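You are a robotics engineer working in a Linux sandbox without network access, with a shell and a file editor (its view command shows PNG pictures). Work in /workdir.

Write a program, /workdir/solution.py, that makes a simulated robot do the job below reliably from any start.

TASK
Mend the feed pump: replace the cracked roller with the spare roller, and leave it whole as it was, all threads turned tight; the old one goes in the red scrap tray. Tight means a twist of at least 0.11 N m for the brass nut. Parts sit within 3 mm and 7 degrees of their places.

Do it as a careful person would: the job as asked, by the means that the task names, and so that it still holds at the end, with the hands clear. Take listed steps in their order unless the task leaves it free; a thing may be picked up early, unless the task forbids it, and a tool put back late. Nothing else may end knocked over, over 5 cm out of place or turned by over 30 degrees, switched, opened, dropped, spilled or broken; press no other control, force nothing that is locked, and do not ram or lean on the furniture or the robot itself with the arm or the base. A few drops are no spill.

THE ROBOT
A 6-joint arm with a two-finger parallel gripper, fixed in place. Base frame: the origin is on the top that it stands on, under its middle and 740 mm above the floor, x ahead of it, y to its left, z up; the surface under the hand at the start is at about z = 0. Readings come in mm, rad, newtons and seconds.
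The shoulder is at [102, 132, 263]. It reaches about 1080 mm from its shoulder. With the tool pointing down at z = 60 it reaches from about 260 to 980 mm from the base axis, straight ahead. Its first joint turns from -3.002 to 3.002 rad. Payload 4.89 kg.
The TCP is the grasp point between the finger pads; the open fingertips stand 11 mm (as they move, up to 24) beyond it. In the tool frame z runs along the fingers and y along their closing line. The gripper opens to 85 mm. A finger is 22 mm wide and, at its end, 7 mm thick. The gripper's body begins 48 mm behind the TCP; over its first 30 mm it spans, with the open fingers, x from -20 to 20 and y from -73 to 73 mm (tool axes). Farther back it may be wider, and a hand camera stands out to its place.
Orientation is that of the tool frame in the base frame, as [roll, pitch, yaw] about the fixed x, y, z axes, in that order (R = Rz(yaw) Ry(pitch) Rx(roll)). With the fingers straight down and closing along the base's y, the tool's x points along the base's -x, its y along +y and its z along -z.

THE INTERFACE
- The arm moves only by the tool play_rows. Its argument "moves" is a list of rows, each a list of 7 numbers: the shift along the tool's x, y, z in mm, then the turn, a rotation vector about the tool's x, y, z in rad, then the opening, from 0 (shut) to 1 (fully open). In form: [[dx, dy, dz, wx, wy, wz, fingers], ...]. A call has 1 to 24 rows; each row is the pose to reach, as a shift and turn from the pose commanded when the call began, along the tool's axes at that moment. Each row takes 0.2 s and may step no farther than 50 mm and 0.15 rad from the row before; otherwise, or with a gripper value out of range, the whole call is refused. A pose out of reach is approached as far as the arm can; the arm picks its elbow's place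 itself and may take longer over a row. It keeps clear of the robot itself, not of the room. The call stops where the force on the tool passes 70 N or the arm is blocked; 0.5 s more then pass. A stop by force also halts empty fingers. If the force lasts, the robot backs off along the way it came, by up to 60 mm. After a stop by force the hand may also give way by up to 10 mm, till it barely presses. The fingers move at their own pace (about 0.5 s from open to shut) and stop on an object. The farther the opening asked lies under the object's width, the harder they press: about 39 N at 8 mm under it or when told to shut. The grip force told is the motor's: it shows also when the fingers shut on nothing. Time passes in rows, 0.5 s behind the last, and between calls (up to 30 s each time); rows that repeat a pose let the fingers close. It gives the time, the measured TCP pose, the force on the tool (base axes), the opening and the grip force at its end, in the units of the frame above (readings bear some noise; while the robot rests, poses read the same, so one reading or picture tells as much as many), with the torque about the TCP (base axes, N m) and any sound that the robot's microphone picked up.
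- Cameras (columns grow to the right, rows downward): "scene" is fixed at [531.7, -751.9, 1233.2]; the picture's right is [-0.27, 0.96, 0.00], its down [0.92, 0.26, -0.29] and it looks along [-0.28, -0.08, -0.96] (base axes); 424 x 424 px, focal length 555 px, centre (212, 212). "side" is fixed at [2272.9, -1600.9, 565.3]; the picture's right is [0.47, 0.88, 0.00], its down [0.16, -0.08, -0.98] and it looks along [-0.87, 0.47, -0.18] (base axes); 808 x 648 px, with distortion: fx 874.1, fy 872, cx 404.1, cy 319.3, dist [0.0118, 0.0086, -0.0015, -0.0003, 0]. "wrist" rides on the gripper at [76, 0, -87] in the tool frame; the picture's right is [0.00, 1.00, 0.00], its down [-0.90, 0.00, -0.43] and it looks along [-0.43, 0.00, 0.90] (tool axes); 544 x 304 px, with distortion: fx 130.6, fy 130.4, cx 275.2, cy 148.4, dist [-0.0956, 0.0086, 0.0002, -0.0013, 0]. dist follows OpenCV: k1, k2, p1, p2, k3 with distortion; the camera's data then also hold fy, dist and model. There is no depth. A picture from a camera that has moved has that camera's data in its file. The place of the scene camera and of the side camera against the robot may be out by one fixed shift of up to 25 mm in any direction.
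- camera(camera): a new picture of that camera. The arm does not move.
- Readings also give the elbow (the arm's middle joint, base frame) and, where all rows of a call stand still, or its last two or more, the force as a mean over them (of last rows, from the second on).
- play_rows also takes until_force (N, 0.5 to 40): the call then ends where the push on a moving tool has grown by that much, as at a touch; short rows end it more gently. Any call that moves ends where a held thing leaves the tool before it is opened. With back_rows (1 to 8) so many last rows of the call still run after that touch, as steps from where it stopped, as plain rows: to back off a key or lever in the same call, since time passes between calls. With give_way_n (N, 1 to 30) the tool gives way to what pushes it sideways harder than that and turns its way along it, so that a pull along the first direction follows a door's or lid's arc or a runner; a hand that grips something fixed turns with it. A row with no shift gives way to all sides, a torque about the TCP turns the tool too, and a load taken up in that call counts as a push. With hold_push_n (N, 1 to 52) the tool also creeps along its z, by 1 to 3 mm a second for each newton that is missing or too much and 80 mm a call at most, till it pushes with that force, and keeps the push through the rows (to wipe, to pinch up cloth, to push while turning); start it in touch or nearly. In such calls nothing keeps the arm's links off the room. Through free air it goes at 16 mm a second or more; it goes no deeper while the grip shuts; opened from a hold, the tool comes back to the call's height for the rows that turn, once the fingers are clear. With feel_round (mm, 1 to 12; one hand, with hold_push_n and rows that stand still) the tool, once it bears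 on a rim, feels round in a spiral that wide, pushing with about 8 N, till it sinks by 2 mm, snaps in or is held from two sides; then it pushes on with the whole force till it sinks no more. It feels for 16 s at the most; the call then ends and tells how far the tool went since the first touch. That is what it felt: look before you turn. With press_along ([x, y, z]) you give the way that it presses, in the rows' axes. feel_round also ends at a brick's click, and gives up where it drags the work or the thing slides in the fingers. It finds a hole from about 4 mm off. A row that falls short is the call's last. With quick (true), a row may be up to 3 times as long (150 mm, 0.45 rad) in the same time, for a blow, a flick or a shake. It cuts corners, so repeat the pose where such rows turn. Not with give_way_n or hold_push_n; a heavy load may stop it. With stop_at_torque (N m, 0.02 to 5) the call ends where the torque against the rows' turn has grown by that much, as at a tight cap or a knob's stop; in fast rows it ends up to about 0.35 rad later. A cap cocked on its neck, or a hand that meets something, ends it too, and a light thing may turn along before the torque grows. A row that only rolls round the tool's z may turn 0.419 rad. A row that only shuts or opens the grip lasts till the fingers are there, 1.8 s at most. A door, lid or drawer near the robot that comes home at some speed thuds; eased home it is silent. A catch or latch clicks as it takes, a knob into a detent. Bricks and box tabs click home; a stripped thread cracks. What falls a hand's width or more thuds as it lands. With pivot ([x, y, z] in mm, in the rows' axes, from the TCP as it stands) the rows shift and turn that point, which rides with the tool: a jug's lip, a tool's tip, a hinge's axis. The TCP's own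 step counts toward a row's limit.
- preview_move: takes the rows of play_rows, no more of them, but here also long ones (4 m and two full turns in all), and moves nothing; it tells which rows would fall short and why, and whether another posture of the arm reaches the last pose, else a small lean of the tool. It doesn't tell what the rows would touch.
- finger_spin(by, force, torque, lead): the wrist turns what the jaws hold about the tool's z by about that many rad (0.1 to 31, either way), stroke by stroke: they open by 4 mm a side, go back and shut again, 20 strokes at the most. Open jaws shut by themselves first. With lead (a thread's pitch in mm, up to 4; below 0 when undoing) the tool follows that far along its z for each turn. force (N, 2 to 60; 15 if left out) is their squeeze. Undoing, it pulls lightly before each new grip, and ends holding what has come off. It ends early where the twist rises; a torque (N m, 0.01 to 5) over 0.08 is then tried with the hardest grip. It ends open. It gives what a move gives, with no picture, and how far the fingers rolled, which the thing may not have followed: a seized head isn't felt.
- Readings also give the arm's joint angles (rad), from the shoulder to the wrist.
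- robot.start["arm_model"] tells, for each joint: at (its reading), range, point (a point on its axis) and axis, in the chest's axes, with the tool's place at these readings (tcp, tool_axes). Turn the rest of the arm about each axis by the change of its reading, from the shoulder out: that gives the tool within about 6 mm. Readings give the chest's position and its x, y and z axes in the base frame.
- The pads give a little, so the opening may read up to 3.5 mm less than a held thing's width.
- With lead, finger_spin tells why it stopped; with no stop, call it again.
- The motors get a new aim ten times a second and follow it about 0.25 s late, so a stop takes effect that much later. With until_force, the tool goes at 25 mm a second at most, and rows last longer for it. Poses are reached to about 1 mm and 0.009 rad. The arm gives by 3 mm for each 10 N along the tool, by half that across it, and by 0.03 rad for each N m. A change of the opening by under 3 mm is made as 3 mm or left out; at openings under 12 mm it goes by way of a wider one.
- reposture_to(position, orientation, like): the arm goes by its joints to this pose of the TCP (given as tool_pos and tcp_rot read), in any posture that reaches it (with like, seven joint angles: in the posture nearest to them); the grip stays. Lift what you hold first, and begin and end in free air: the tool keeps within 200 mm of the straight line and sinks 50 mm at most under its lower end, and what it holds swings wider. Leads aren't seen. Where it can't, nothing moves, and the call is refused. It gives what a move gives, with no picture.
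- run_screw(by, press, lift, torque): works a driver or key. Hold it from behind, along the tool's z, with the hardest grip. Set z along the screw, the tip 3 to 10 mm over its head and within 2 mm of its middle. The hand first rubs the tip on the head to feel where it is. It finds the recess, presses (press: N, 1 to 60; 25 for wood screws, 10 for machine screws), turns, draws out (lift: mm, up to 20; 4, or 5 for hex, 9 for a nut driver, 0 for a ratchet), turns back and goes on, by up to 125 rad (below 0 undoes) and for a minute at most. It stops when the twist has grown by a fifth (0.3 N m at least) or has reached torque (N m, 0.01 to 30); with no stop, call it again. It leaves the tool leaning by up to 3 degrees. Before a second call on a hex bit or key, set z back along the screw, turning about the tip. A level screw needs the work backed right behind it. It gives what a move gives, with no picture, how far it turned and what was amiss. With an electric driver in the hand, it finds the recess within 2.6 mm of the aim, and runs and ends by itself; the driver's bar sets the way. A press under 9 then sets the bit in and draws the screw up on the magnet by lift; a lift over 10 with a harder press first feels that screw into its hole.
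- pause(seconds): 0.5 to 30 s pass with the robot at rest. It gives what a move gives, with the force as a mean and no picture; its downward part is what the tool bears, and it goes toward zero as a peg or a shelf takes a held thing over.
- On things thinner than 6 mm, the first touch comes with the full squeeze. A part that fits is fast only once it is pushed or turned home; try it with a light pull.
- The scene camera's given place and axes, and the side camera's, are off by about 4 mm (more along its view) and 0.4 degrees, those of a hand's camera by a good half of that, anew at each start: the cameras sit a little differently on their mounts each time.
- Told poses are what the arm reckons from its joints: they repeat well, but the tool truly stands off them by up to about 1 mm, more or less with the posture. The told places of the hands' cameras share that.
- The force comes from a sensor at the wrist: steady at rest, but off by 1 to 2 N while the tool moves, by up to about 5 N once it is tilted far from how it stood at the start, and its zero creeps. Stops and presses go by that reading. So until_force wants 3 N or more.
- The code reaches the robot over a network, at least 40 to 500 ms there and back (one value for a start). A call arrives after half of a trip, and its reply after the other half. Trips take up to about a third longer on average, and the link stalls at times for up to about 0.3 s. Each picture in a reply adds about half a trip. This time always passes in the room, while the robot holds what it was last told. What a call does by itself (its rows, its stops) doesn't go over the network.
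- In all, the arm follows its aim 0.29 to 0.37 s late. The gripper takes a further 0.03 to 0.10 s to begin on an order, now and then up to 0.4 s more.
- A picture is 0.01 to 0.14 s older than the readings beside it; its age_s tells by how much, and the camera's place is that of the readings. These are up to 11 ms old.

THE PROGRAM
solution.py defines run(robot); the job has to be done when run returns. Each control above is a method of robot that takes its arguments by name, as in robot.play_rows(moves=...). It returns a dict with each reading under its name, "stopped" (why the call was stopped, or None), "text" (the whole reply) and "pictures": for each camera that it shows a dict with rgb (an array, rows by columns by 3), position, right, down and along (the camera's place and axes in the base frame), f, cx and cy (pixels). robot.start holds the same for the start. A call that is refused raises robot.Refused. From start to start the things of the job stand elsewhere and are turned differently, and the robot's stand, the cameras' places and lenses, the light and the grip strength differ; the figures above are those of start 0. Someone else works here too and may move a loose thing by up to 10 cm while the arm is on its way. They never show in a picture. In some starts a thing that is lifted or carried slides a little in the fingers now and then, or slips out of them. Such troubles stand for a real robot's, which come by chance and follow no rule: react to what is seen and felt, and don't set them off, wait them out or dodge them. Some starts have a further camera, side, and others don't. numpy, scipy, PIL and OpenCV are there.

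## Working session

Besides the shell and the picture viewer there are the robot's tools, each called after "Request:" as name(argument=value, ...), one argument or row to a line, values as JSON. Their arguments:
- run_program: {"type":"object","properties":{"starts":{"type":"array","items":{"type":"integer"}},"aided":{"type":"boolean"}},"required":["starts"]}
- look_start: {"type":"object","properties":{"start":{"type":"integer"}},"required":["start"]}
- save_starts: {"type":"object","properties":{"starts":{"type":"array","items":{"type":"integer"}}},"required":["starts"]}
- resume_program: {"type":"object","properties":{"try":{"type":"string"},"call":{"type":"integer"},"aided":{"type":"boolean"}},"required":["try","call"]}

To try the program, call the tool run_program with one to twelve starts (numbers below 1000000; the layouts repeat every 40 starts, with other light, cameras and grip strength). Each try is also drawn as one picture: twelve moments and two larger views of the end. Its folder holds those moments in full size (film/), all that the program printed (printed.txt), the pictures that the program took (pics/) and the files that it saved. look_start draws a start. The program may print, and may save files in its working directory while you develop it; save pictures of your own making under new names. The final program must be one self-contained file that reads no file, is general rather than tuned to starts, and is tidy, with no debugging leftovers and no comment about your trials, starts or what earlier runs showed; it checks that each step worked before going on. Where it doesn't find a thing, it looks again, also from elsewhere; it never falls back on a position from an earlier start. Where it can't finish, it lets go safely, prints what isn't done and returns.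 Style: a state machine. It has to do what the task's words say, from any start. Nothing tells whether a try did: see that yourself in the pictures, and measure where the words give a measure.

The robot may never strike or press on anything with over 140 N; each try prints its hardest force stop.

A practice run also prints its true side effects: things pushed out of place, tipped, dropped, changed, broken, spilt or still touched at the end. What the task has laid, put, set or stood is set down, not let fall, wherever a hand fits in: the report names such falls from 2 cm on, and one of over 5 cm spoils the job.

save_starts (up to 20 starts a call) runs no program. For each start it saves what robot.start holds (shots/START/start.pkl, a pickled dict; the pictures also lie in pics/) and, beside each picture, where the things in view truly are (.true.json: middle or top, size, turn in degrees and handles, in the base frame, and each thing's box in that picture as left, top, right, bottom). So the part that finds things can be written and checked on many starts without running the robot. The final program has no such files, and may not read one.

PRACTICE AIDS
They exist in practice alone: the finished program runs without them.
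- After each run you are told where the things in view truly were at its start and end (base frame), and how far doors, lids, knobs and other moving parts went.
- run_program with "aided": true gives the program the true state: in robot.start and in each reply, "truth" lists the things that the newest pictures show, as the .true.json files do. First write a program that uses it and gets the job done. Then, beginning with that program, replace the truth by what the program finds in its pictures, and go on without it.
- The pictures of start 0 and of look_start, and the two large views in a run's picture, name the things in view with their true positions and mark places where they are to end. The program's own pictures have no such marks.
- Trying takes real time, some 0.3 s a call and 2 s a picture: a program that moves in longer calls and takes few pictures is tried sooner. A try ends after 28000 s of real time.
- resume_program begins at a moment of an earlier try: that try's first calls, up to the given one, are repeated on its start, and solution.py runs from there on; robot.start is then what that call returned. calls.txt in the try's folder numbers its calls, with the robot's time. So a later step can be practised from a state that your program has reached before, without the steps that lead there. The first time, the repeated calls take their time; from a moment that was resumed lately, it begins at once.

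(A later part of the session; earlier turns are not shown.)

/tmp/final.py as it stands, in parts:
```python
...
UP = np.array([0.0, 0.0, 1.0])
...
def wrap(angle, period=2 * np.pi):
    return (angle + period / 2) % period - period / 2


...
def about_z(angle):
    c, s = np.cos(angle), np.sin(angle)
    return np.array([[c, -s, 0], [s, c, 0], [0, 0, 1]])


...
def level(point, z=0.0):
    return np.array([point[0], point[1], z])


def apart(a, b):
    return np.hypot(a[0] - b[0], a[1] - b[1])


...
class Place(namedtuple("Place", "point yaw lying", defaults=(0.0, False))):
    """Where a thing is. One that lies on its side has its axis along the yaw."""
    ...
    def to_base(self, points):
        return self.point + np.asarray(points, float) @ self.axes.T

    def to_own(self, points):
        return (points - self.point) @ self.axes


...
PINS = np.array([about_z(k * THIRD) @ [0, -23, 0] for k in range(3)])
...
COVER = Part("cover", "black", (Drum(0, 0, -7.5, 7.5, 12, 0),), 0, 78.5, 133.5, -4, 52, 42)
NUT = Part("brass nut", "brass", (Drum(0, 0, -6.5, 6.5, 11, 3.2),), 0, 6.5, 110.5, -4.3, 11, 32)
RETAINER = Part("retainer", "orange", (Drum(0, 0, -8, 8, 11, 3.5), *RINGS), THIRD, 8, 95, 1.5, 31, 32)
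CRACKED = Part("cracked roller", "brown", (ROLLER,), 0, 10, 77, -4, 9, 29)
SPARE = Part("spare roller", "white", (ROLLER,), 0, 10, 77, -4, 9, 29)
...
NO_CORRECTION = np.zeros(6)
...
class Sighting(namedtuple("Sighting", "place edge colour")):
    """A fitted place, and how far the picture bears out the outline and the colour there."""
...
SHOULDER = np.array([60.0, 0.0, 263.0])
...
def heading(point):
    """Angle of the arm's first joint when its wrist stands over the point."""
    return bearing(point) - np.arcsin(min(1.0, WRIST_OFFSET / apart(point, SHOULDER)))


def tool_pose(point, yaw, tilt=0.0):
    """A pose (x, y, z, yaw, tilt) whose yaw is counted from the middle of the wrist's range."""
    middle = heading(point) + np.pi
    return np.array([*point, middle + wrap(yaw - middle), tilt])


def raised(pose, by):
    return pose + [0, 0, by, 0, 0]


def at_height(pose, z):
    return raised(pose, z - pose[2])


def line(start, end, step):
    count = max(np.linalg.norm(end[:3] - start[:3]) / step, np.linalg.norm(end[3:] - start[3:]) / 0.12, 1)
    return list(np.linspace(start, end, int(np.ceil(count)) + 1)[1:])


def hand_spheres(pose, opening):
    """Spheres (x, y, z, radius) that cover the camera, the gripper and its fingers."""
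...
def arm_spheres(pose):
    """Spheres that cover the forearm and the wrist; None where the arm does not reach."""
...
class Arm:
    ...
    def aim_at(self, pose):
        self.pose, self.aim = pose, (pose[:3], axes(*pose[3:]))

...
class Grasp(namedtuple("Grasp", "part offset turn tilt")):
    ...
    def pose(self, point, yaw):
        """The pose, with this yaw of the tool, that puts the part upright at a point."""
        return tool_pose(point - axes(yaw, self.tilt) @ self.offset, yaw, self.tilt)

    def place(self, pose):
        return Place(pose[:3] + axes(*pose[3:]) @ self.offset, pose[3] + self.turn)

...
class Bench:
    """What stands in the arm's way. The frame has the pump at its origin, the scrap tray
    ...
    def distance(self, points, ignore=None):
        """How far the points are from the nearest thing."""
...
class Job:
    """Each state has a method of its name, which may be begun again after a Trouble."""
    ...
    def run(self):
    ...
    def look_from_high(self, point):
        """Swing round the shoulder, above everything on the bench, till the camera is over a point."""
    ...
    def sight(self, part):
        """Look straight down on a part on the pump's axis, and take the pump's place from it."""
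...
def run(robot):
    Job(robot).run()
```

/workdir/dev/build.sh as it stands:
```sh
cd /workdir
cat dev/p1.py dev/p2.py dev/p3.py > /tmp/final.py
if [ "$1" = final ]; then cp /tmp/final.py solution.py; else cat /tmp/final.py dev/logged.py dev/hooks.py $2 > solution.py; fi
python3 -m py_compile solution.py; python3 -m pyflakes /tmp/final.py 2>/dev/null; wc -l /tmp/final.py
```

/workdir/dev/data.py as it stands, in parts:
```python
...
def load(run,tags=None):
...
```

```bash
cd /workdir; cat dev/p3.py; cat dev/logged.py; cat dev/hooks.py
```

```text
# ---------------------------------------------------------------------------- the job

class State(Enum):
    SURVEY = "find the pump, the tray and the spare roller"
    CALIBRATE = "measure the wrist camera's mount"
    REMOVE_COVER = "take the cover off"
    REMOVE_NUT = "unscrew the brass nut"
    REMOVE_RETAINER = "lift the retainer off"
    SCRAP_ROLLER = "put the cracked roller in the scrap tray"
    FIT_ROLLER = "fit the spare roller"
    FIT_RETAINER = "put the retainer back"
    FIT_NUT = "screw the brass nut on tight"
    FIT_COVER = "press the cover home"
    WITHDRAW = "take the hand clear"
    RECOVER = "free the hand and look round again"
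    GIVE_UP = "let go safely"
    DONE = "nothing"


STEPS = [state for state in State if state not in (State.RECOVER, State.GIVE_UP)]
HIGH = 340.0
VANTAGES = ((0, 16, HIGH), (-190, -30, 220), (190, -10, 220), (0, -110, 220))
NUDGES = ((0, 0), (1.8, 0), (-1.8, 0), (0, 1.8), (0, -1.8))
TIGHTENING_TORQUE = 0.18  # some of it is lost in the fingers; 0.11 N m has to reach the nut


def above_head(pose):
    return at_height(pose, max(pose[2] + 32, STUD_TOP + 42))


class Job:
    """Each state has a method of its name, which may be begun again after a Trouble."""

    TRIES = 5

    def __init__(self, robot):
        self.robot, self.arm = robot, Arm(robot)
        self.mount, self.bench = NO_CORRECTION, None
        self.grasp = None  # what the hand holds
        self.in_doubt = None  # the loose part that was being handled
        self.pin = 0  # the one that bore the cracked roller

    def run(self):
        state, step, troubles = STEPS[0], 0, 0
        while state is not State.DONE:
            try:
                getattr(self, state.name.lower())()
            except (Trouble, self.robot.Refused) as trouble:
                print(f"Could not {state.value}: {trouble}")
                troubles += 1
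                if state is State.GIVE_UP:
                    break
                state = State.RECOVER if troubles < self.TRIES else State.GIVE_UP
                continue
            if state is State.GIVE_UP:
                break
            if state is not State.RECOVER:
                step, troubles = step + 1, 0
            state = STEPS[step]
        left = [state.value for state in STEPS[step:-1]]
        print("Not done: " + "; ".join(left) if left else "The pump is mended.")

    # ------------------------------------------------------------------------ states

    def survey(self):
        self.arm.grip(COVER.opening)
        self.bench = Bench(self.find_pump())
        self.look_round()
        self.search(SPARE)

    def calibrate(self):
        """The cover's knob, seen from all sides, tells how the camera sits on the hand."""
        knob, sightings = self.sight(COVER), []
        from_above = [(turn, CAMERA_SIDE) for turn in (-QUARTER, 0, QUARTER)]
        for turn, back in from_above + [(turn, 0) for turn in (1.1, 0, -1.2, -2.4)]:
            yaw = self.bench.facing + turn
            self.travel(tool_pose(knob.point + about_z(yaw) @ [-back, 0, 52], yaw))
            view = self.look()
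            seen = match(view, COVER, knob, 8)
            if seen.sure and seen.colour > 0.75:  # glare on the cover spoils a view
                sightings.append((view.picture, view.project(seen.place.point), seen.place.point))
        if len(sightings) < 5:
            raise Trouble("the knob is not seen from all sides")
        mount, misfit = solve_mount(sightings, COVER.seat)
        if misfit > 0.8:
            raise Trouble("the views of the knob do not agree")
        self.mount = mount

    def remove_cover(self):
        if COVER in self.bench.fitted:
            self.take(COVER, self.sight(COVER))
            self.lift_out()
            self.park()

    def remove_nut(self):
        if NUT in self.bench.fitted:
            self.take(NUT, self.sight(NUT))
            self.unscrew()
            self.lift_out()
            self.park()

    def remove_retainer(self):
        if RETAINER in self.bench.fitted:
            self.take(RETAINER, self.sight(RETAINER))
            self.lift_out()
            self.park()

    def scrap_roller(self):
        bench = self.bench
        if CRACKED in bench.fitted:
            view = self.look_down(level(bench.pump.point, CRACKED.seat))
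            rings = bench.pump.to_base(PINS[:, None] + 6.5 * circle(12) + (CRACKED.seat + ROLLER.high) * UP)
            self.pin = view.colour_at(CRACKED.colour, rings).mean(1).argmax()
            self.sight(self.rotor())
            self.take(CRACKED, self.seat(CRACKED))
            self.lift_out()
        elif not bench.floor(self.locate(CRACKED).point):
            self.fetch(CRACKED)
        if self.grasp:
            bench.tray = spot_tray(self.look_down(bench.tray, 150), bench.tray, 200)
            self.set_down(bench.plan_scrapping(self.grasp))
        if not bench.floor(self.locate(CRACKED).point):
            raise Trouble("the cracked roller is not in the tray")

    def fit_roller(self):
        if SPARE not in self.bench.fitted:
            self.sight(self.rotor())
            self.fetch(SPARE)
            self.insert(force=20, slack=7)
            self.leave_fitted()
        self.check_fitted(SPARE)

    def fit_retainer(self):
        if RETAINER not in self.bench.fitted:
            self.sight(self.rotor())
            self.fetch(RETAINER)
            self.check_grasp()
            self.insert(force=20, slack=3)
            self.leave_fitted()
        self.check_fitted(RETAINER)

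    def fit_nut(self):
        if NUT in self.bench.fitted:
            on_stud = self.sight(NUT)
            self.take(NUT, on_stud._replace(point=on_stud.point + 4 * UP))
        else:
            self.sight(RETAINER)
            self.fetch(NUT)
            self.insert(force=6, slack=11)
        self.screw_down()
        if not any(self.arm.tighten(TIGHTENING_TORQUE) for _ in range(10)):
            raise Trouble("the nut does not come tight")
        self.leave_fitted()
        height = match(self.look(), NUT, self.seat(NUT), 7, ways=PLUMB).place.point[2] - NUT.seat
        if height > 2.5:
            self.remove_nut()
            raise Trouble("the nut jammed above its seat")
        self.check_fitted(NUT)

    def fit_cover(self):
        arm = self.arm
        if COVER in self.bench.fitted:
            self.take(COVER, self.sight(COVER))
        else:
            self.sight(NUT)
            self.fetch(COVER)
            arm.heard = ""
            self.insert(force=8, slack=7)
        for force in (30, 50, 50):
            if "snap" not in arm.heard:
                arm.press(force)
        if "snap" not in arm.heard:
            raise Trouble("the cover does not snap home")
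        self.leave_fitted()
        self.check_fitted(COVER)

    def withdraw(self):
        self.travel(self.bench.viewpoint(self.bench.pump.point, 280, self.arm.opening, None))

    def recover(self):
        self.free_hand()
        if not self.bench:
            return
        bench, part = self.bench, self.in_doubt
        bench.pump = fit_pump(self.look_round(), bench.pump) or self.find_pump()
        if part and part not in bench.loose and self.in_seat(part):
            bench.fitted.add(part)
        elif part:
            bench.fitted.discard(part)
            self.locate(part)

    def give_up(self):
        try:
            self.free_hand()
        except Trouble:
            self.arm.lower(TIP + 2, 5)
            self.arm.grip(COVER.opening)
        self.arm.move(raised(self.arm.pose, 50))

    # ------------------------------------------------------------------------ looking

    def look(self, camera="wrist"):
        picture = self.robot.camera(camera=camera)["pictures"][camera]
        return View(picture, self.mount if camera == "wrist" else NO_CORRECTION)

    def look_down(self, point, height=45.0):
        self.travel(self.bench.viewpoint(point, height, self.arm.width, self.grasp))
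        return self.look()

    def look_from_high(self, point):
        """Swing round the shoulder, above everything on the bench, till the camera is over a point."""
        arm = self.arm
        arm.move(at_height(arm.pose, max(HIGH, arm.pose[2])))
        start, goal = bearing(arm.pose), bearing(point)
        radius = min(apart(point, SHOULDER) + 60, 820)
        for angle in np.linspace(start, goal, 2 + int(abs(goal - start) / 0.8))[1:]:
            arm.move(tool_pose(level(SHOULDER, HIGH) + about_z(angle) @ [radius, 0, 0], angle + np.pi))
        return self.look()

    def find_pump(self):
        def spots():
            yield from spot_pump(self.look("scene"))[:2]
            for angle in np.arange(-1.8, 1.3, 0.6):
                yield from spot_pump(self.look_from_high(SHOULDER + about_z(angle) @ [680, 0, 0]))[:1]

        for spot in spots():
            view = self.look_from_high(spot)
            for point in spot_pump(view)[:1]:
                pump = fit_pump(view, Place(point, bearing(point) + QUARTER))
                if pump and apart(point, spot) < 150:
                    return pump
        raise Trouble("the pump is not to be seen")

    def look_round(self):
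        """A view of the whole mat, which shows where the tray and the nearest card stand."""
        bench = self.bench
        view = self.look_down(bench.frame.to_base(VANTAGES[0]), 0)
        bench.tray = spot_tray(view, bench.frame.to_base([200, -60, 0]), 260)
        bench.measure_card(view)
        return view

    def search(self, part):
        """Look closely at each likely spot, as seen from one side after the other."""
        bench = self.bench
        bench.loose.pop(part, None)
        for vantage in VANTAGES:
            view = self.look_down(bench.frame.to_base(vantage), 0)
            spots = bench.likely_spots(view, part, hand_spheres(self.arm.pose, self.arm.width))
            for spot in list(itertools.islice(spots, 3)):
                seen = match_loose(self.look_down(spot, 80), part, spot, bench.floor(spot), 10)
                if seen.sure:
                    bench.loose[part] = seen.place
                    return seen.place
        raise Trouble(f"the {part.name} is not to be seen")

    def locate(self, part):
        """Measure a loose part where it was last seen; search for it if it is not there."""
        bench = self.bench
        if part in bench.loose:
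            point = bench.loose[part].point
            seen = match_loose(self.look_down(point), part, point, bench.floor(point), 8)
            if seen.sure:
                bench.loose[part] = seen.place
                return seen.place
        return self.search(part)

    def seat(self, part):
        pump = self.bench.pump
        if part in (CRACKED, SPARE):
            return Place(pump.to_base(PINS[self.pin] + part.seat * UP), pump.yaw + self.pin * THIRD)
        return Place(level(pump.point, part.seat), pump.yaw)

    def rotor(self):
        return rollers_on([pin for pin in range(3) if pin != self.pin or SPARE in self.bench.fitted])

    def sight(self, part):
        """Look straight down on a part on the pump's axis, and take the pump's place from it."""
        guess = self.seat(part)
        seen = match(self.look_down(guess.point), part, guess, 12, 0.2 if part.symmetry else 0)
        if not seen.sure:
            raise Trouble(f"the {part.name} is not to be seen in the pump")
        self.bench.pump = Place(level(seen.place.point), seen.place.yaw)
        return seen.place

    def in_seat(self, part):
        seat = self.seat(part)
        return match(self.look_down(level(self.bench.pump.point, part.seat)), part, seat, 6).sure

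    def check_fitted(self, part):
        if not self.in_seat(part):
            raise Trouble(f"the {part.name} is not to be seen in its seat")
        self.in_doubt = None

    def check_grasp(self):
        """See how far the held part has slid down and turned in the fingers."""
        part, pose = self.grasp.part, self.over_seat()
        self.travel(raised(pose, 10))
        expected = self.grasp.place(np.append(self.arm.position, self.arm.pose[3:]))
        seen = match(self.look(), part, expected, 5, 0.2, PLUMB)
        self.grasp = self.grasp._replace(offset=self.grasp.offset + (expected.point - seen.place.point),
                                         turn=self.grasp.turn + seen.place.yaw - expected.yaw)

    # ------------------------------------------------------------------------ handling

    def travel(self, goal):
        for corner in self.bench.route(self.arm.pose, goal, self.arm.width, self.grasp):
            self.arm.move(corner, 25 if self.grasp else 40)

    def holds(self, part):
        return abs(self.arm.width - 2 * part.drums[0].radius) < 4.5

    def take(self, part, place, yaw=None, tilt=0.0):
        """Grip a part, after a last look from just above it."""
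        arm = self.arm
        grasp, pose = grasp_of(part, place, place.yaw + QUARTER if yaw is None else yaw, tilt)
        arm.grip(part.opening)
        self.travel(above_head(pose) if part in self.bench.fitted else raised(pose, 32))
        seen = match(self.look(), part, place, 6)
        if not seen.sure or apart(seen.place.point, place.point) > 5:
            raise Trouble(f"the {part.name} is no longer where it was seen")
        arm.align(raised(pose, 18))
        if arm.lower(pose[2], 6, 3):
            raise Trouble(f"the fingers met something on their way to the {part.name}")
        arm.grip(0)
        if not self.holds(part):
            raise Trouble(f"the fingers did not close on the {part.name}")
        self.grasp = grasp

    def fetch(self, part):
        """Pick up a loose part; one that takes a slanted hand is first stood where it is easier to get at."""
        self.in_doubt = part
        for _ in range(2):
            place = self.locate(part)
            self.take(part, place, *self.bench.plan_grasp(part, place))
            del self.bench.loose[part]
            self.arm.move(raised(self.arm.pose, 40), 10)
            if self.grasp.tilt == 0:
                return
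            self.park()
        raise Trouble(f"the {part.name} cannot be taken from above")

    def unscrew(self):
        arm = self.arm
        for _ in range(12):
            arm.roll_to(-WRIST_ROLL, PITCH)
            if not arm.tug():
                return
            arm.grip(NUT.opening)
            arm.roll_to(WRIST_ROLL)
            arm.grip(0)
        raise Trouble("the nut does not come off")

    def screw_down(self):
        """Find the start of the thread under a light push, then run the nut most of the way down."""
        arm = self.arm
        arm.follow([raised(arm.pose, -1.5)] * 3)
        arm.roll_to(-WRIST_ROLL)
        for _ in range(3):
            stopped = arm.roll_to(WRIST_ROLL, PITCH, stop_at_torque=0.12)
            if arm.tug():
                break
            arm.roll_to(-WRIST_ROLL, PITCH / 2)
        else:
            self.bench.fitted.discard(NUT)
            raise Trouble("the nut does not take the thread")
        self.bench.fitted.add(NUT)
        for _ in range(5):
            if stopped:
                break
            arm.grip(NUT.opening)
            arm.roll_to(-WRIST_ROLL)
            arm.grip(0)
            stopped = arm.roll_to(WRIST_ROLL, PITCH, stop_at_torque=0.12)

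    def lift_out(self):
        arm, part = self.arm, self.grasp.part
        seated = arm.pose
        stopped = arm.follow(line(seated, raised(seated, 30), 2 if part is COVER else 4))
        if not stopped and arm.push < -8:
            arm.move(seated, 2)
            raise Trouble(f"the {part.name} sticks")
        self.bench.fitted.remove(part)
        self.in_doubt = part
        if stopped:
            raise Trouble(f"the {part.name} was lost ({stopped})")
        arm.move(at_height(seated, max(arm.pose[2], self.over_seat()[2] + 10)), 12)
        arm.move(raised(self.over_seat(), 10))

    def over_seat(self):
        """The pose in which the held part hangs over its seat, clear of the stud."""
        part, seat = self.grasp.part, self.seat(self.grasp.part)
        yaw = seat.yaw + QUARTER
        if part.symmetry:
            yaw += wrap(-QUARTER - self.grasp.turn, part.symmetry)
        return self.grasp.pose(level(seat.point, STUD_TOP + 8 + part.rest), yaw)

    def insert(self, force, slack):
        """Lower the held part till it bears within slack of its seat; if it catches, try beside."""
        arm, part, over = self.arm, self.grasp.part, self.over_seat()
        seated = over[2] - (STUD_TOP + 8 + part.rest - part.seat)
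        self.travel(raised(over, 10))
        for x, y in NUDGES:
            arm.align(over + np.append(about_z(over[3]) @ [x, y, 0], [0, 0]))
            arm.lower(seated - 4 - 0.6 * force, force)
            height = arm.position[2] - seated
            if -3 < height < slack:
                return
            arm.move(at_height(arm.pose, over[2] + 8), 8)
            if height < 0:
                break
        raise Trouble(f"the {part.name} does not go into its seat")

    def leave_fitted(self):
        arm, part, self.grasp = self.arm, self.grasp.part, None
        self.bench.fitted.add(part)
        arm.grip(part.opening)
        arm.move(above_head(arm.pose), 12)

    def set_down(self, pose):
        arm, grasp = self.arm, self.grasp
        self.travel(raised(pose, 35))
        arm.move(raised(pose, 12), 12)
        if not arm.lower(pose[2] - 9, 4, 1.5) or not self.holds(grasp.part):
            raise Trouble(f"the {grasp.part.name} found nothing to stand on")
        self.bench.loose[grasp.part], self.grasp = grasp.place(pose), None
        arm.grip(grasp.part.opening)
        arm.move(raised(arm.pose, 32), 12)

    def park(self):
        part = self.grasp.part
        self.set_down(self.bench.plan_parking(self.grasp))
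        self.locate(part)

    def free_hand(self):
        """Leave what is fast in the pump, park what is loose, and rise."""
        arm, grasp = self.arm, self.grasp
        arm.adopt_reading()
        if grasp and self.holds(grasp.part) and grasp.part not in self.bench.fitted:
            if apart(arm.pose, self.bench.pump.point) < HEAD_RADIUS:
                arm.move(at_height(arm.pose, max(arm.pose[2], self.over_seat()[2] + 10)), 6)
            self.set_down(self.bench.plan_parking(grasp))
        else:
            self.grasp = None
            if not arm.opening:
                arm.grip(max(arm.width + 10, SPARE.opening))
            if self.bench and apart(arm.pose, self.bench.pump.point) < HEAD_RADIUS:
                arm.move(above_head(arm.pose), 12)
            elif arm.pose[2] < 60:
                arm.move(raised(arm.pose, 32), 12)


def run(robot):
    Job(robot).run()

import json as _json
class Logged:
    """practice only: traces all calls"""
    def __init__(s, robot):
        s._r = robot; s.start = robot.start; s.Refused = robot.Refused; s.n = 0; s.tag = ''; s.last = robot.start
        s.truth = {x['name']: x for x in robot.start.get('truth', [])}
        s.f = open('trace.txt', 'w'); s.g = open('shots.jsonl', 'w')
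    def note(s, *a):
        s.f.write('   # ' + ' '.join(str(np.round(x, 2).tolist()) if isinstance(x, (np.ndarray, float, np.floating)) else str(x) for x in a) + '\n'); s.f.flush()
    def __getattr__(s, name):
        fn = getattr(s._r, name)
        def call(**kw):
            r = fn(**kw); s.n += 1
            now = {x['name']: x for x in r.get('truth', [])}
            s.truth.update(now)
            if 'tool_pos' in r: s.last = r
            if name == 'camera':
                s.g.write(_json.dumps(dict(n=s.n, tag=s.tag, cam=kw['camera'], truth=list(now.values()), tool_pos=list(s.last['tool_pos']), tcp_rot=list(s.last['tcp_rot']), width=s.last['width']), default=lambda o: np.asarray(o).tolist()) + '\n'); s.g.flush()
                s.f.write(f'{s.n} PIC {s.tag}\n')
            elif 'tool_pos' in r:
                o = {k: v for k, v in kw.items() if k != 'moves'}
                near = ''
                R = Rotation.from_euler('xyz', r['tcp_rot']).as_matrix()
                for k in ('pump cover', 'brass nut', 'roller retainer', 'cracked roller', 'spare roller'):
                    if k in now and 'centre' in now[k]:
                        q = R.T @ (np.array(now[k]['centre']) - r['tool_pos'])
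                        if np.hypot(q[0], q[1]) < 12 and abs(q[2]) < (62 if k == 'pump cover' else 30): near += f" {k.split()[0 if 'roller' in k[5:] else 1][:3]}{np.round(q,1).tolist()}y{now[k]['yaw']:.0f}t{now[k].get('tilt')}"
                snd = r.get('sound') or r.get('sounds') or ''
                s.f.write(f"{s.n} {name[:4]}{len(kw.get('moves', []))} {o or ''} t{r['time_s']:.0f} p{list(r['tool_pos'])} F{list(r.get('mean force', r['force']))} Tz{r['wrist_torque'][2]} w{r['width']} J{r['joint angles'][-1]}{near} {snd} {(r['stopped'] or '')[:90]}\n")
                extra = set(r) - {'stopped','text','time_s','tool_pos','tcp_rot','force','wrist_torque','width','grip_force','joint angles','elbow','mean force','pictures','truth','chest position','chest axes',"joints allow a turn about the tool's z of"} - {k for k in r if k.startswith('stopped in')}
                if extra: s.f.write('      ' + str({k: r[k] for k in extra}) + '\n')
            s.f.flush()
            return r
        return call

_match = match
_R = [None]
def match(view, part, guess, reach, swing=0.0, ways=LEVEL):
    seen = _match(view, part, guess, reach, swing, ways)
    robot = _R[0]
    import sys
    who = sys._getframe(1).f_code.co_name
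    if who == 'match_loose': who = sys._getframe(2).f_code.co_name + ('L' if guess.lying else 'U')
    name = {'cover': 'pump cover', 'retainer': 'roller retainer'}.get(part.name, part.name)
    err = ''
    T = robot.truth
    if T:
        if 'axis' not in robot.__dict__: robot.axis = (np.array(T['pump cover']['centre'], float), np.radians(T['pump cover']['yaw']))
        yaw0 = robot.axis[1]
        if name == 'rotor': c, y = level(robot.axis[0], 77), yaw0
        elif name in T and 'centre' in T[name]:
            c, y = np.array(T[name]['centre'], float), np.radians(T[name]['yaw'])
            if name == 'roller retainer': c = c + about_z(y) @ [0, 5.75, 0]
            if name == 'pump cover': c = c + [0, 0, 35.5]
        else: c = None
        if c is not None:
            err = f"err {np.round((seen.place.point - c) @ about_z(yaw0), 1).tolist()}"
            if part.symmetry: err += f" yaw {np.degrees(wrap(seen.place.yaw - y, part.symmetry)):.1f}"
    robot.note('M', who, part.name.replace(' ', '_'), f"e{seen.edge:.2f} c{seen.colour:.2f} d{np.round(seen.place.point - guess.point, 1).tolist()}", err)
    return seen

_solve = solve_mount
def solve_mount(s, h):
    r = _solve(s, h); _R[0].note('MOUNT', r[0][:3], np.degrees(r[0][3:]), float(r[1])); return r

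def _wrap_state(name):
    fn = getattr(Job, name)
    def call(self, *a, **k):
        self.robot.note('STATE' if name.upper() in State.__members__ else '>', name, *[getattr(x, 'name', '') for x in a[:1]]); self.robot.tag = name
        try: return fn(self, *a, **k)
        except Trouble as t:
            if name.upper() in State.__members__: self.robot.note('TROUBLE', str(t))
            raise
    setattr(Job, name, call)
for _n in [s.name.lower() for s in State if s is not State.DONE] + ['search', 'take', 'insert', 'set_down']: _wrap_state(_n)

def run(robot):
    _R[0] = robot = Logged(robot)
    Job(robot).run()
```

View /workdir/start0/pics/000_side.png

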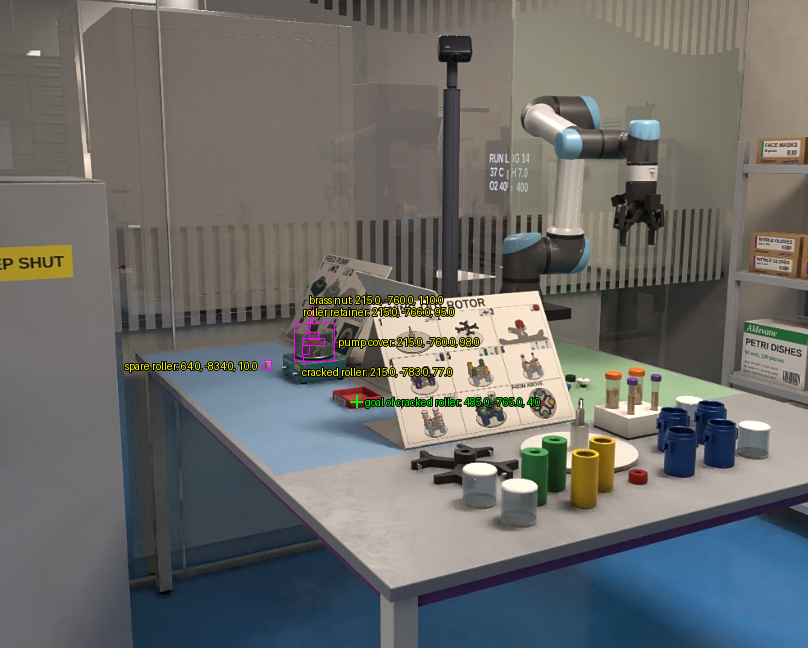

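```bash
cd /workdir; cat /tmp/v6.py; echo ------; cat /tmp/v7.py; echo -----; cat dev/data.py; cat dev/r.py; ls shots | head -50 | tr '\n' ' '; ls runs | tr '\n' ' '; nproc
```

```text
import sys,time,pickle,re; sys.path.insert(0,'/workdir/dev')
from data import *
exec(open('/tmp/final.py').read())
for s in range(40):
    t0=time.time()
    T={x['name']:x for x in json.load(open(f'/workdir/shots/{s}/pics/000_scene.true.json'))['things']}
    c=level(T['pump cover']['centre']); yaw=np.radians(T['pump cover']['yaw'])
    B=Bench(Place(c,yaw)); B.tray=B.frame.to_base([270,-5,0]); B.card_foot={4:20,10:41,1:43,29:53,38:54}.get(s,62)
    sp=Place(np.array(T['spare roller']['centre'],float)); B.loose[SPARE]=sp; o=[]
    for part in (COVER,NUT,RETAINER):
        g,p=grasp_of(part,Place(level(c,part.seat),yaw),B.facing,0); B.fitted.remove(part)
        q=B.plan_parking(g); start=at_height(p,STUD_TOP+18+part.rest+TIP+part.tips); r=B.route(start,raised(q,35),22,g)
        B.loose[part]=g.place(q); o.append((B.frame.to_own(q[:3])[:2].round().astype(int).tolist(),len(r)))
    y,t=B.plan_grasp(SPARE,sp); g,p=grasp_of(SPARE,sp,y,t)
    g2,_=grasp_of(CRACKED,sp,B.facing,0)
    print(s,B.frame.to_own(sp.point)[:2].astype(int),o,'turn',int(np.degrees(y-B.facing)),t,int(B.gaps([p],29,ignore=SPARE)[0]),'tray',B.plan_scrapping(g2)[4],round(time.time()-t0,1))
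------
import sys,time,pickle,re; sys.path.insert(0,'/workdir/dev')
from data import *
exec(open('/tmp/final.py').read())
np.set_printoptions(suppress=True)
for r in RUNS+sorted(glob.glob('/workdir/runs/012*')):
    s=int(r.split('start')[1])%40
    T={x['name']:x for x in json.load(open(f'/workdir/shots/{s}/pics/000_scene.true.json'))['things']}
    c=level(T['pump cover']['centre']); yaw=np.radians(T['pump cover']['yaw']); F=Place(c,yaw); out=[]
    last=None; push=[]
    for l in open(r+'/shots.jsonl'):
        d=json.loads(l)
        for x in d['truth']:
            if x['name']=='fermenter leaflet':
                if last and last[0]!=x['centre']: push.append((last[1],d['n'],round(apart(last[0],x['centre']),1)))
                last=(x['centre'],d['n'])
    for l in open(r+'/trace.txt'):
        m=re.match(r'(\d+) play.* p(\[[^]]*\]).* J(-?[\d.]+)',l)
        if not m: continue
        p=np.array(eval(m.group(2))); q=F.to_own(p); tilt=0
        if '012' in r and q[0]>240 and q[1]>-30: tilt=0.2 if s==28 else 0.1
        elif '012' in r and 90<q[0]<200 and p[2]<75 and not (s in(17,19) and 180<int(m.group(1))<194): continue
        pose=np.array([*p,heading(p)+np.pi-float(m.group(3)),tilt]); a=arm_spheres(pose)
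        if a is None: continue
        S=F.to_own(a[:,:3]); g=to_sheet(S,-45,378,(140,264),(140,265))-a[:,3]
        out.append((int(g.min()),int(m.group(1)),q.astype(int).tolist(),'fore',int(g[:16].min()),'w1',int(g[16:22].min()),'w2',int(g[22:27].min()),S[[15,21]].astype(int).tolist()))
    out.sort(); print(r[-11:].replace('_start',':')[-6:],push,*out[0])
-----
import json,glob,numpy as np,cv2
def load(run,tags=None):
    out=[]
    files=sorted([f[:-4] for f in glob.glob(run+'/pics/*.png') if '/000_' not in f],key=lambda f:int(f.split('/')[-1].split('_')[0]))
    for l,f in zip(open(run+'/shots.jsonl'),files):
        d=json.loads(l)
        if tags and d['tag'] not in tags: continue
        p=json.load(open(f+'.json')); p['rgb']=cv2.imread(f+'.png')[...,::-1].copy()
        d['pic']=p; d['T']={x['name']:x for x in d['truth']}; d['run']=run; out.append(d)
    return out
RUNS=[r for r in sorted(glob.glob('/workdir/runs/010_*')) if '67' not in r]+['/workdir/runs/009_start1','/workdir/runs/009_start3']
def sheet(ims,cols,out):
    h=max(i.shape[0] for i in ims); w=max(i.shape[1] for i in ims)
    M=np.zeros((h*((len(ims)+cols-1)//cols),w*cols,3),np.uint8)
    for k,i in enumerate(ims): M[h*(k//cols):h*(k//cols)+i.shape[0],w*(k%cols):w*(k%cols)+i.shape[1]]=i
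    cv2.imwrite(out,M[...,::-1])
import sys,glob,re,numpy as np
# summary of logged runs: r.py 012
for r in sorted(glob.glob(f'/workdir/runs/{sys.argv[1]}_*'),key=lambda r:int(r.split('start')[1])):
    L=open(r+'/trace.txt').read().split('\n'); o=[]; st=''; n=0
    low=[]; big=[]
    for l in L:
        m=re.match(r'(\d+) ',l)
        if m: n=int(m.group(1))
        if '# MOUNT' in l: o.append('fit'+l.split()[-1])
        if '# TROUBLE' in l: o.append(f'[{n}:{l[13:70]}]')
        if "'thud'" in l or 'crack' in l and 'heard' in l: o.append(f'{n}:{l.strip()[:40]}')
        m=re.match(r'\s+# M (\w+) (\w+) e([\d.]+) c([\d.]+) d\[(.*?)\]\s*(?:err \[(.*?)\])?',l)
        if m and not m.group(1).endswith('L'):
            e,c=float(m.group(3)),float(m.group(4))
            if e<0.24 or c<0.6: low.append(f'{n}:{m.group(1)}/{m.group(2)[:5]} e{e} c{c}')
            elif m.group(6) and m.group(1) not in('calibrate','searchU') and n>30:
                v=np.array(eval(m.group(6)))
                if np.hypot(*v[:2])>2: big.append(f'{n}:{m.group(1)}/{m.group(2)[:5]}{v[:2].tolist()}')
    T=open(r+'/trace.txt').read()
    nud=[len(re.findall(r'until_force.*stopped',s.split('# STATE')[0])) for s in T.split('# > insert')[1:]]
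    print(r.split('start')[1],*o,'ins',nud,'spin',re.findall(r"'fingers rolled': ([\d.-]+)",T),'snap' if "'snap'" in T else 'NOSNAP','LOW' if low else '',*low[:6],'BIG' if big else '',*big[:4])
0 1 10 11 12 13 14 15 16 17 18 19 2 20 21 22 23 24 25 26 27 28 29 3 30 31 32 33 34 35 36 37 38 39 4 5 6 7 8 9 003_start19 004_start19 005_start19 006_start19 007_start19 008_start1 008_start10 008_start15 008_start2 008_start28 008_start3 008_start30 008_start33 008_start35 008_start38 008_start4 008_start8 009_start1 009_start19 009_start23 009_start26 009_start3 009_start7 010_start40 010_start42 010_start44 010_start46 010_start49 010_start50 010_start52 010_start56 010_start65 010_start67 010_start69 010_start71 011_start19 011_start3 012_start14 012_start17 012_start19 012_start28 012_start30 012_start33 012_start35 012_start8 2
```

```bash
cd /workdir; python3 - <<'E'
import json,numpy as np
exec(open('/tmp/final.py').read())
np.set_printoptions(suppress=True,linewidth=200)
for s in range(40):
    T={x['name']:x for x in json.load(open(f'shots/{s}/pics/000_scene.true.json'))['things']}
    c=level(T['pump cover']['centre']); yaw=np.radians(T['pump cover']['yaw']); F=Place(c,yaw)
    o=lambda k:F.to_own(np.array(T[k]['centre'],float))[:2].round().astype(int).tolist() if k in T and 'centre' in T[k] else None
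    print(s,c[:2].astype(int),int(np.degrees(yaw)),'base',F.to_own(level(SHOULDER))[:2].astype(int),'spare',o('spare roller'),[ (k[:5],o(k),int(wrap(T[k]['yaw']-np.degrees(yaw),360))) for k in T if 'leaflet' in k])
print(list(T))
E
for s in 14 28 30 33; do echo == $s; cat runs/012_start$s/printed.txt | cut -c1-150 | head -5; done
```

```text
0 [ 215 -760] 0 base [-155  760] spare [-151, -74] []
1 [ 654 -421] 45 base [-122  717] spare [-196, -54] []
2 [ 265 -710] 0 base [-205  710] spare [-201, -85] [('ferme', [165, 197], -180)]
3 [760 165] 90 base [-165  700] spare [-208, -45] [('ferme', [165, 196], -180)]
4 [760 165] 90 base [-165  700] spare [-58, -143] [('ferme', [165, 196], -180)]
5 [ 165 -760] 0 base [-105  760] spare [-65, -125] []
6 [ 619 -456] 45 base [-72 717] spare [-199, -69] [('ferme', [165, 196], -180)]
7 [ 165 -760] 0 base [-105  760] spare [-118, -100] [('pump ', [-282, 188], -4)]
8 [ 725 -350] 45 base [-222  717] spare [-129, 40] [('pump ', [-302, 183], 2)]
9 [ 215 -760] 0 base [-155  760] spare [-99, -75] [('ferme', [165, 196], -180)]
10 [ 583 -492] 45 base [-21 717] spare [-174, -64] []
11 [ 165 -760] 0 base [-105  760] spare [-65, -136] [('pump ', [-302, 167], 3)]
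12 [ 654 -421] 45 base [-122  717] spare [-222, -42] [('ferme', [165, 197], -180), ('pump ', [-296, 170], -3)]
13 [ 165 -760] 0 base [-105  760] spare [-70, -127] []
14 [ 165 -760] 0 base [-105  760] spare [180, 6] [('pump ', [-296, 172], -1)]
15 [ 710 -185] 90 base [184 650] spare [73, -161] [('pump ', [-301, 162], 0)]
16 [760 165] 90 base [-165  700] spare [-166, -68] [('ferme', [165, 196], -180)]
17 [ 115 -760] 0 base [-55 760] spare [108, -1] [('pump ', [-283, 184], 1)]
18 [ 165 -760] 0 base [-105  760] spare [-93, -113] [('pump ', [-279, 200], -3)]
19 [ 115 -760] 0 base [-55 760] spare [133, -20] [('ferme', [165, 196], -180), ('rotor', [531, 140], 90)]
20 [ 215 -760] 0 base [-155  760] spare [173, 45] [('ferme', [165, 196], -180)]
21 [ 215 -760] 0 base [-155  760] spare [-93, -112] [('pump ', [-294, 181], -1)]
22 [ 165 -760] 0 base [-105  760] spare [173, 0] [('ferme', [165, 196], -180)]
23 [ 265 -710] 0 base [-205  710] spare [-185, -23] [('ferme', [165, 197], -180)]
24 [ 165 -760] 0 base [-105  760] spare [-25, -123] [('ferme', [165, 196], -180)]
25 [ 165 -760] 0 base [-105  760] spare [-99, -44] [('ferme', [165, 196], -180), ('rotor', [531, 140], 90)]
26 [ 165 -760] 0 base [-105  760] spare [-131, -29] []
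27 [ 165 -760] 0 base [-105  760] spare [-108, -22] [('pump ', [-296, 168], -1)]
28 [ 371 -633] 45 base [227 667] spare [-146, -22] [('ferme', [165, 197], -180), ('pump ', [-289, 189], 1)]
29 [ 619 -456] 45 base [-72 717] spare [-143, -40] [('ferme', [165, 196], -180)]
30 [ 165 -760] 0 base [-105  760] spare [-62, -186] [('ferme', [165, 196], -180)]
31 [ 583 -491] 45 base [-22 717] spare [-122, -96] [('pump ', [-285, 187], -2)]
32 [ 619 -456] 45 base [-72 717] spare [-190, -27] [('pump ', [-301, 167], 3)]
33 [ 165 -760] 0 base [-105  760] spare [148, 68] [('pump ', [-274, 192], -1)]
34 [ 165 -760] 0 base [-105  760] spare [-123, -121] [('ferme', [165, 196], -180)]
35 [ 725 -350] 45 base [-222  717] spare [-122, 35] [('ferme', [165, 196], -180), ('pump ', [-276, 190], 0)]
36 [ 165 -760] 0 base [-105  760] spare [132, 16] []
37 [760 165] 90 base [-165  700] spare [-167, -78] [('pump ', [-281, 191], 3)]
38 [ 371 -633] 45 base [227 667] spare [-228, 8] [('rotor', [532, 140], 90)]
39 [ 165 -760] 0 base [-105  760] spare [-132, -131] []
['spare roller', 'pump roller', 'roller retainer', 'brass nut', 'pump cover', 'cracked roller', 'red scrap tray inside', 'thumb nut']
== 14
Could not fit the spare roller: there is no room for the arm
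Could not free the hand and look round again: there is no room for the arm
Could not free the hand and look round again: there is no room for the arm
Could not free the hand and look round again: there is no room for the arm
Could not free the hand and look round again: there is no room for the arm
== 28
Could not put the retainer back: the retainer does not go into its seat
Could not put the retainer back: the retainer does not go into its seat
Could not put the retainer back: there is no room for the arm
Could not free the hand and look round again: there is no room for the arm
Could not free the hand and look round again: there is no room for the arm
== 30
Could not fit the spare roller: there is no room for the arm
Could not fit the spare roller: there is no room for the arm
Could not fit the spare roller: there is no room for the arm
Could not fit the spare roller: there is no room for the arm
Could not fit the spare roller: there is no room for the arm
== 33
Could not fit the spare roller: there is no room for the arm
Could not free the hand and look round again: there is no room for the arm
Could not free the hand and look round again: there is no room for the arm
Could not free the hand and look round again: there is no room for the arm
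Could not free the hand and look round again: there is no room for the arm
```

```bash
cd /workdir; ls runs/012_start28; ls runs/012_start28/film; ls runs/012_start28/*.png
```

```text
calls.txt
film
film.png
pics
printed.txt
shots.jsonl
solution.py
trace.txt
00_0s.png
01_23s.png
02_49s.png
03_74s.png
04_101s.png
05_128s.png
06_151s.png
07_193s.png
08_240s.png
09_300s.png
10_375s.png
11_457s.png
runs/012_start28/film.png
```

View /workdir/runs/012_start28/film.png

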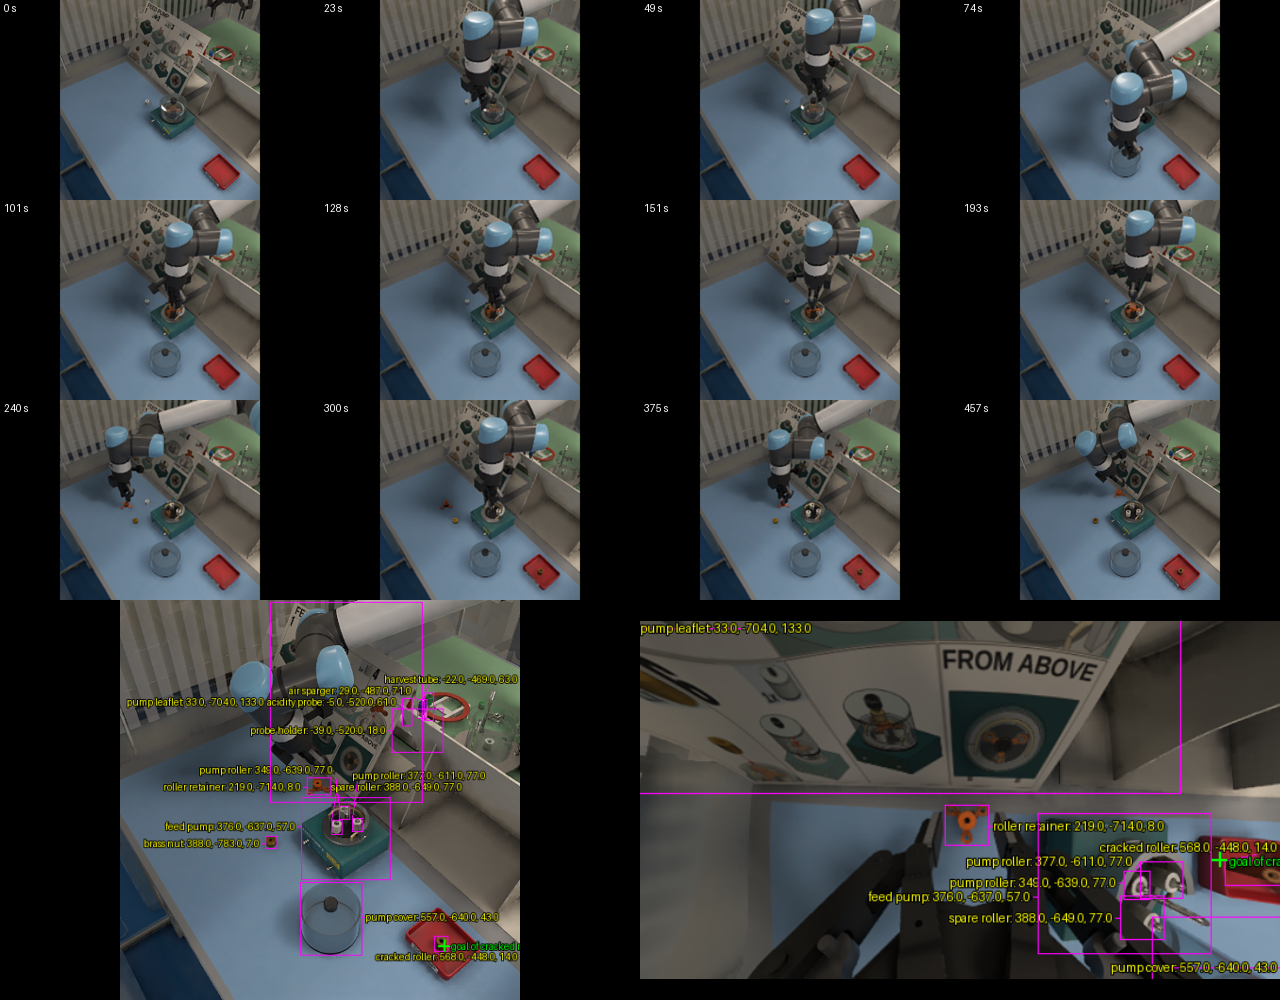

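```bash
cd /workdir; cat > dev/sim.py <<'E'
"""offline: the Job with a kinematic arm and perfect sight.  sim.py first last [moved-probability] [seed]"""
import sys,time,json,io,contextlib,traceback
exec(open('/tmp/final.py').read())
np.set_printoptions(suppress=True,linewidth=200,precision=2)
FOOT={4:20,10:41,1:43,29:53,38:54}
class W: pass
def things(s): return {x['name']:x for x in json.load(open(f'/workdir/shots/{s}/pics/000_scene.true.json'))['things']}
def caller(n=2): return sys._getframe(n).f_code.co_name
class FakeRobot:
    class Refused(Exception): pass
class Arm(Arm):
    def __init__(s,robot):
        s.opening=85.; s._w=85.; s.unloaded=0; s.heard=''; s.aim_at(tool_pose(np.array([598.,-29,353]),0.)); s.held=None
    position=property(lambda s:s.pose[:3].copy()); width=property(lambda s:s._w); push=0
    roll=property(lambda s:heading(s.pose)+np.pi-s.pose[3])
    def adopt_reading(s): pass
    def follow(s,poses,**o):
        W.rows+=len(poses)+3
        for p in poses:
            s.aim_at(p); J=W.job; B=J.bench
            if s.held: W.at[s.held.part]=s.held.place(p)
            if not B: continue
            a=arm_spheres(p); f=sys._getframe(1); names=[]
            while f and f.f_code.co_name!='run': names.append(f.f_code.co_name); f=f.f_back
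            tag=('/'.join(n for n in names[::-1] if n not in('move','travel'))[-50:],B.frame.to_own(p[:3]).round().astype(int).tolist(),round(wrap(p[3]-B.facing),1),round(p[4],2))
            if a is None: W.far=tag; continue
            keep=B.loose; B.loose={}
            g=(B.distance(a[:,:3])-41).min()
            if g<W.arm[0]: W.arm=(round(g),tag)
            h=hand_spheres(p,s._w)
            B.loose={k:v for k,v in W.at.items() if apart(v.point,W.F.point)>40 and apart(v.point,p)>40}
            if apart(p,W.F.point)>45:
                g=(B.distance(h[:,:3],CRACKED)-h[:,3]).min()
                if g<W.hand[0]: W.hand=(round(g),tag)
            B.loose=keep
    def align(s,goal): s.follow(line(s.pose,raised(goal,8),30)+[goal])
    def lower(s,z,force,step=2.):
        who=caller()
        z+={'set_down':9,'insert':4+0.6*force}.get(who,0)
        s.follow(line(s.pose,at_height(s.pose,z),8)); return who!='take'
    def press(s,f): s.heard+='snap'
    def tug(s): return caller()!='unscrew'
    def grip(s,o):
        s.opening=o; s._w=o; s.held=None; W.rows+=5
        if not o:
            part=sys._getframe(1).f_locals.get('part',NUT); s._w=2*part.drums[0].radius
            s.held=sys._getframe(1).f_locals.get('grasp') or W.job.grasp
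        elif caller()=='set_down':
            part=sys._getframe(1).f_locals['grasp'].part; W.parks.append((part.name[:3],*W.F.to_own(W.at[part].point)[:2].round().astype(int).tolist()))
        return s._w
    def roll_to(s,roll,pitch=0,**o): s.follow(line(s.pose,s.pose-[0,0,0,roll-s.roll,0],10)); return True
    def tighten(s,t): s.held=None; return True
class FakeView:
    def __init__(s): s.picture=None
    def project(s,p): return p
    def colour_at(s,c,p): return np.eye(3)[W.pin][:,None]
Job.look=lambda s,c=None:FakeView()
def find_pump(s): s.look_from_high(W.F.point); return W.F
Job.find_pump=find_pump
def match(view,part,guess,reach,swing=0,ways=None):
    if part.name=='rotor': return Sighting(guess,.5,1)
    t=W.at[part]
    if not part.symmetry and not t.lying: t=t._replace(yaw=guess.yaw)
    else: t=t._replace(yaw=guess.yaw+wrap(t.yaw-guess.yaw,part.symmetry or np.pi))
    return Sighting(t,.5,1) if apart(t.point,guess.point)<reach+2 else Sighting(guess,0,0)
def match_loose(view,part,point,floor,reach): return match(view,part,Place(point),reach)
solve_mount=lambda s,h:(NO_CORRECTION,0)
spot_tray=lambda *a:W.F.to_base([270,-5,0]); fit_pump=lambda *a:W.F
def measure_card(s,v): s.card_foot=W.foot
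Bench.measure_card=measure_card
Bench.likely_spots=lambda s,v,part,h:[W.at[part].point]
_fetch=Job.fetch
def fetch(s,part):
    if part not in W.moved and W.rng.random()<W.p:
        for _ in range(50):
            q=W.at[part].point+about_z(W.rng.uniform(0,7))@[W.rng.uniform(50,100),0,0]; x,y,_=W.F.to_own(q); r=part.spread+12
            if y<(W.foot if x<-60 else 95)-r and (abs(x)>65+r or not -76-r<y<60+r) and apart(q,W.F.to_base([270,-5,0]))>60+r and all(apart(q,v.point)>r+k.spread for k,v in W.at.items() if k is not part):
                W.at[part]=W.at[part]._replace(point=q); W.parks.append(('MOVED',part.name[:3],int(x),int(y))); break
    W.moved.add(part); _fetch(s,part)
Job.fetch=fetch
_pg=Bench.plan_grasp
def pg(s,part,place):
    r=_pg(s,part,place)
    if r[1] or abs(wrap(r[0]-s.facing))>0.6: W.parks.append((f'G{part.name[:3]}',round(wrap(r[0]-s.facing),1),r[1]))
    return r
Bench.plan_grasp=pg
_best=Bench.best
def best(s,o,room):
    try: return _best(s,o,room)
    except Trouble:
        W.fail.append(caller()+'<'+caller(3)+'<'+caller(4)); W.dbg.append(dict(sys._getframe(1).f_locals)); raise
Bench.best=best
def sim(s,p=0,seed=0):
    T=things(s); c=level(T['pump cover']['centre']); yaw=np.radians(T['pump cover']['yaw'])
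    W.F=Place(c,yaw); W.foot=FOOT.get(s,62); W.rng=np.random.default_rng(s+100*seed); W.p=p; W.moved=set(); W.pin=s%3
    W.at={k:Place(level(c,k.seat),yaw) for k in (COVER,NUT,RETAINER)}
    W.at[CRACKED]=Place(W.F.to_base(PINS[W.pin]+77*UP),yaw); W.at[SPARE]=Place(np.array(T['spare roller']['centre'],float))
    W.arm=W.hand=(99,); W.far=None; W.parks=[]; W.fail=[]; W.dbg=[]; W.rows=0
    W.job=Job(FakeRobot()); out=io.StringIO(); t0=time.time()
    with contextlib.redirect_stdout(out): W.job.run()
    W.t=time.time()-t0; W.out=out.getvalue().strip().split('\n')
    return W.out[-1].startswith('The pump')
if __name__=='__main__':
    a=sys.argv; p=float(a[2]) if len(a)>2 else 0; verbose=len(a)>4
    for seed in eval(a[3]) if len(a)>3 else [0]:
      for s in eval(a[1]):
        ok=sim(s,p,seed)
        bad=not ok or len(W.out)>1 or W.arm[0]<16 or W.hand[0]<3 or W.far
        if bad or verbose:
            print(f'{s}/{seed}','ok' if ok else 'FAIL',W.fail[:2] or '',f'{W.t:.0f}s',' '.join(','.join(map(str,x)) for x in W.parks),'ARM',*(W.arm if W.arm[0]<16 else W.arm[:1]),'HAND',*(W.hand if W.hand[0]<3 else W.hand[:1]),('FAR',W.far) if W.far else '',W.out[0][:70] if len(W.out)>1 and not W.fail else '',flush=True)
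E
sh dev/build.sh; python3 dev/sim.py '[0,3,14,17,19,28,30,33]' 0 '[0]' v
```

```text
1172 /tmp/final.py
0/0 ok  1s cov,-320,-40 bra,-100,-120 ret,-180,-140 cra,270,-10 ARM 11 ('scrap_roller/set_down/lower', [270, -12, 34], np.float64(0.0), np.float64(0.1)) HAND 14  
3/0 ok  1s cov,-60,-180 bra,160,-60 ret,-300,-40 cra,270,-10 ARM 24 HAND 14  
14/0 FAIL ['plan_parking<park<fetch', 'plan_parking<free_hand<recover'] 2s cov,-180,-40 bra,-80,-140 ret,-320,-100 cra,270,-10 Gspa,1.0,0.35 ARM 16 HAND 13  
17/0 ok  2s cov,-180,-40 bra,-80,-140 ret,160,-80 cra,270,-10 Gspa,-2.1,-0.2 spa,-280,-120 ARM 9 ('fit_roller/fetch/fetch/take/lower', [107, 0, 32], np.float64(-2.1), np.float64(-0.2)) HAND 10  
19/0 ok  2s cov,-180,-40 bra,-80,-140 ret,180,-80 cra,270,-10 Gspa,0.0,0.2 spa,-320,-40 ARM 20 HAND 12  
28/0 ok  1s cov,140,-140 bra,-100,-120 ret,-200,-100 cra,270,-10 ARM 17 HAND 13  
30/0 FAIL ['route<travel<take', 'route<travel<take'] 3s cov,-180,-40 bra,-80,-140 ret,-320,-100 cra,270,-10 Gspa,-2.6,0.2 Gspa,-2.6,0.2 Gspa,-2.6,0.2 Gspa,-2.6,0.2 Gspa,-2.6,0.2 ARM 19 HAND 14  
33/0 FAIL ['plan_parking<park<fetch', 'plan_parking<free_hand<recover'] 3s cov,-180,-40 bra,-80,-140 ret,-320,-100 cra,270,-10 Gspa,-2.6,-0.35 ARM 6 ('give_up/lower', [149, 66, 26], np.float64(-2.6), np.float64(-0.35)) HAND 11  
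```

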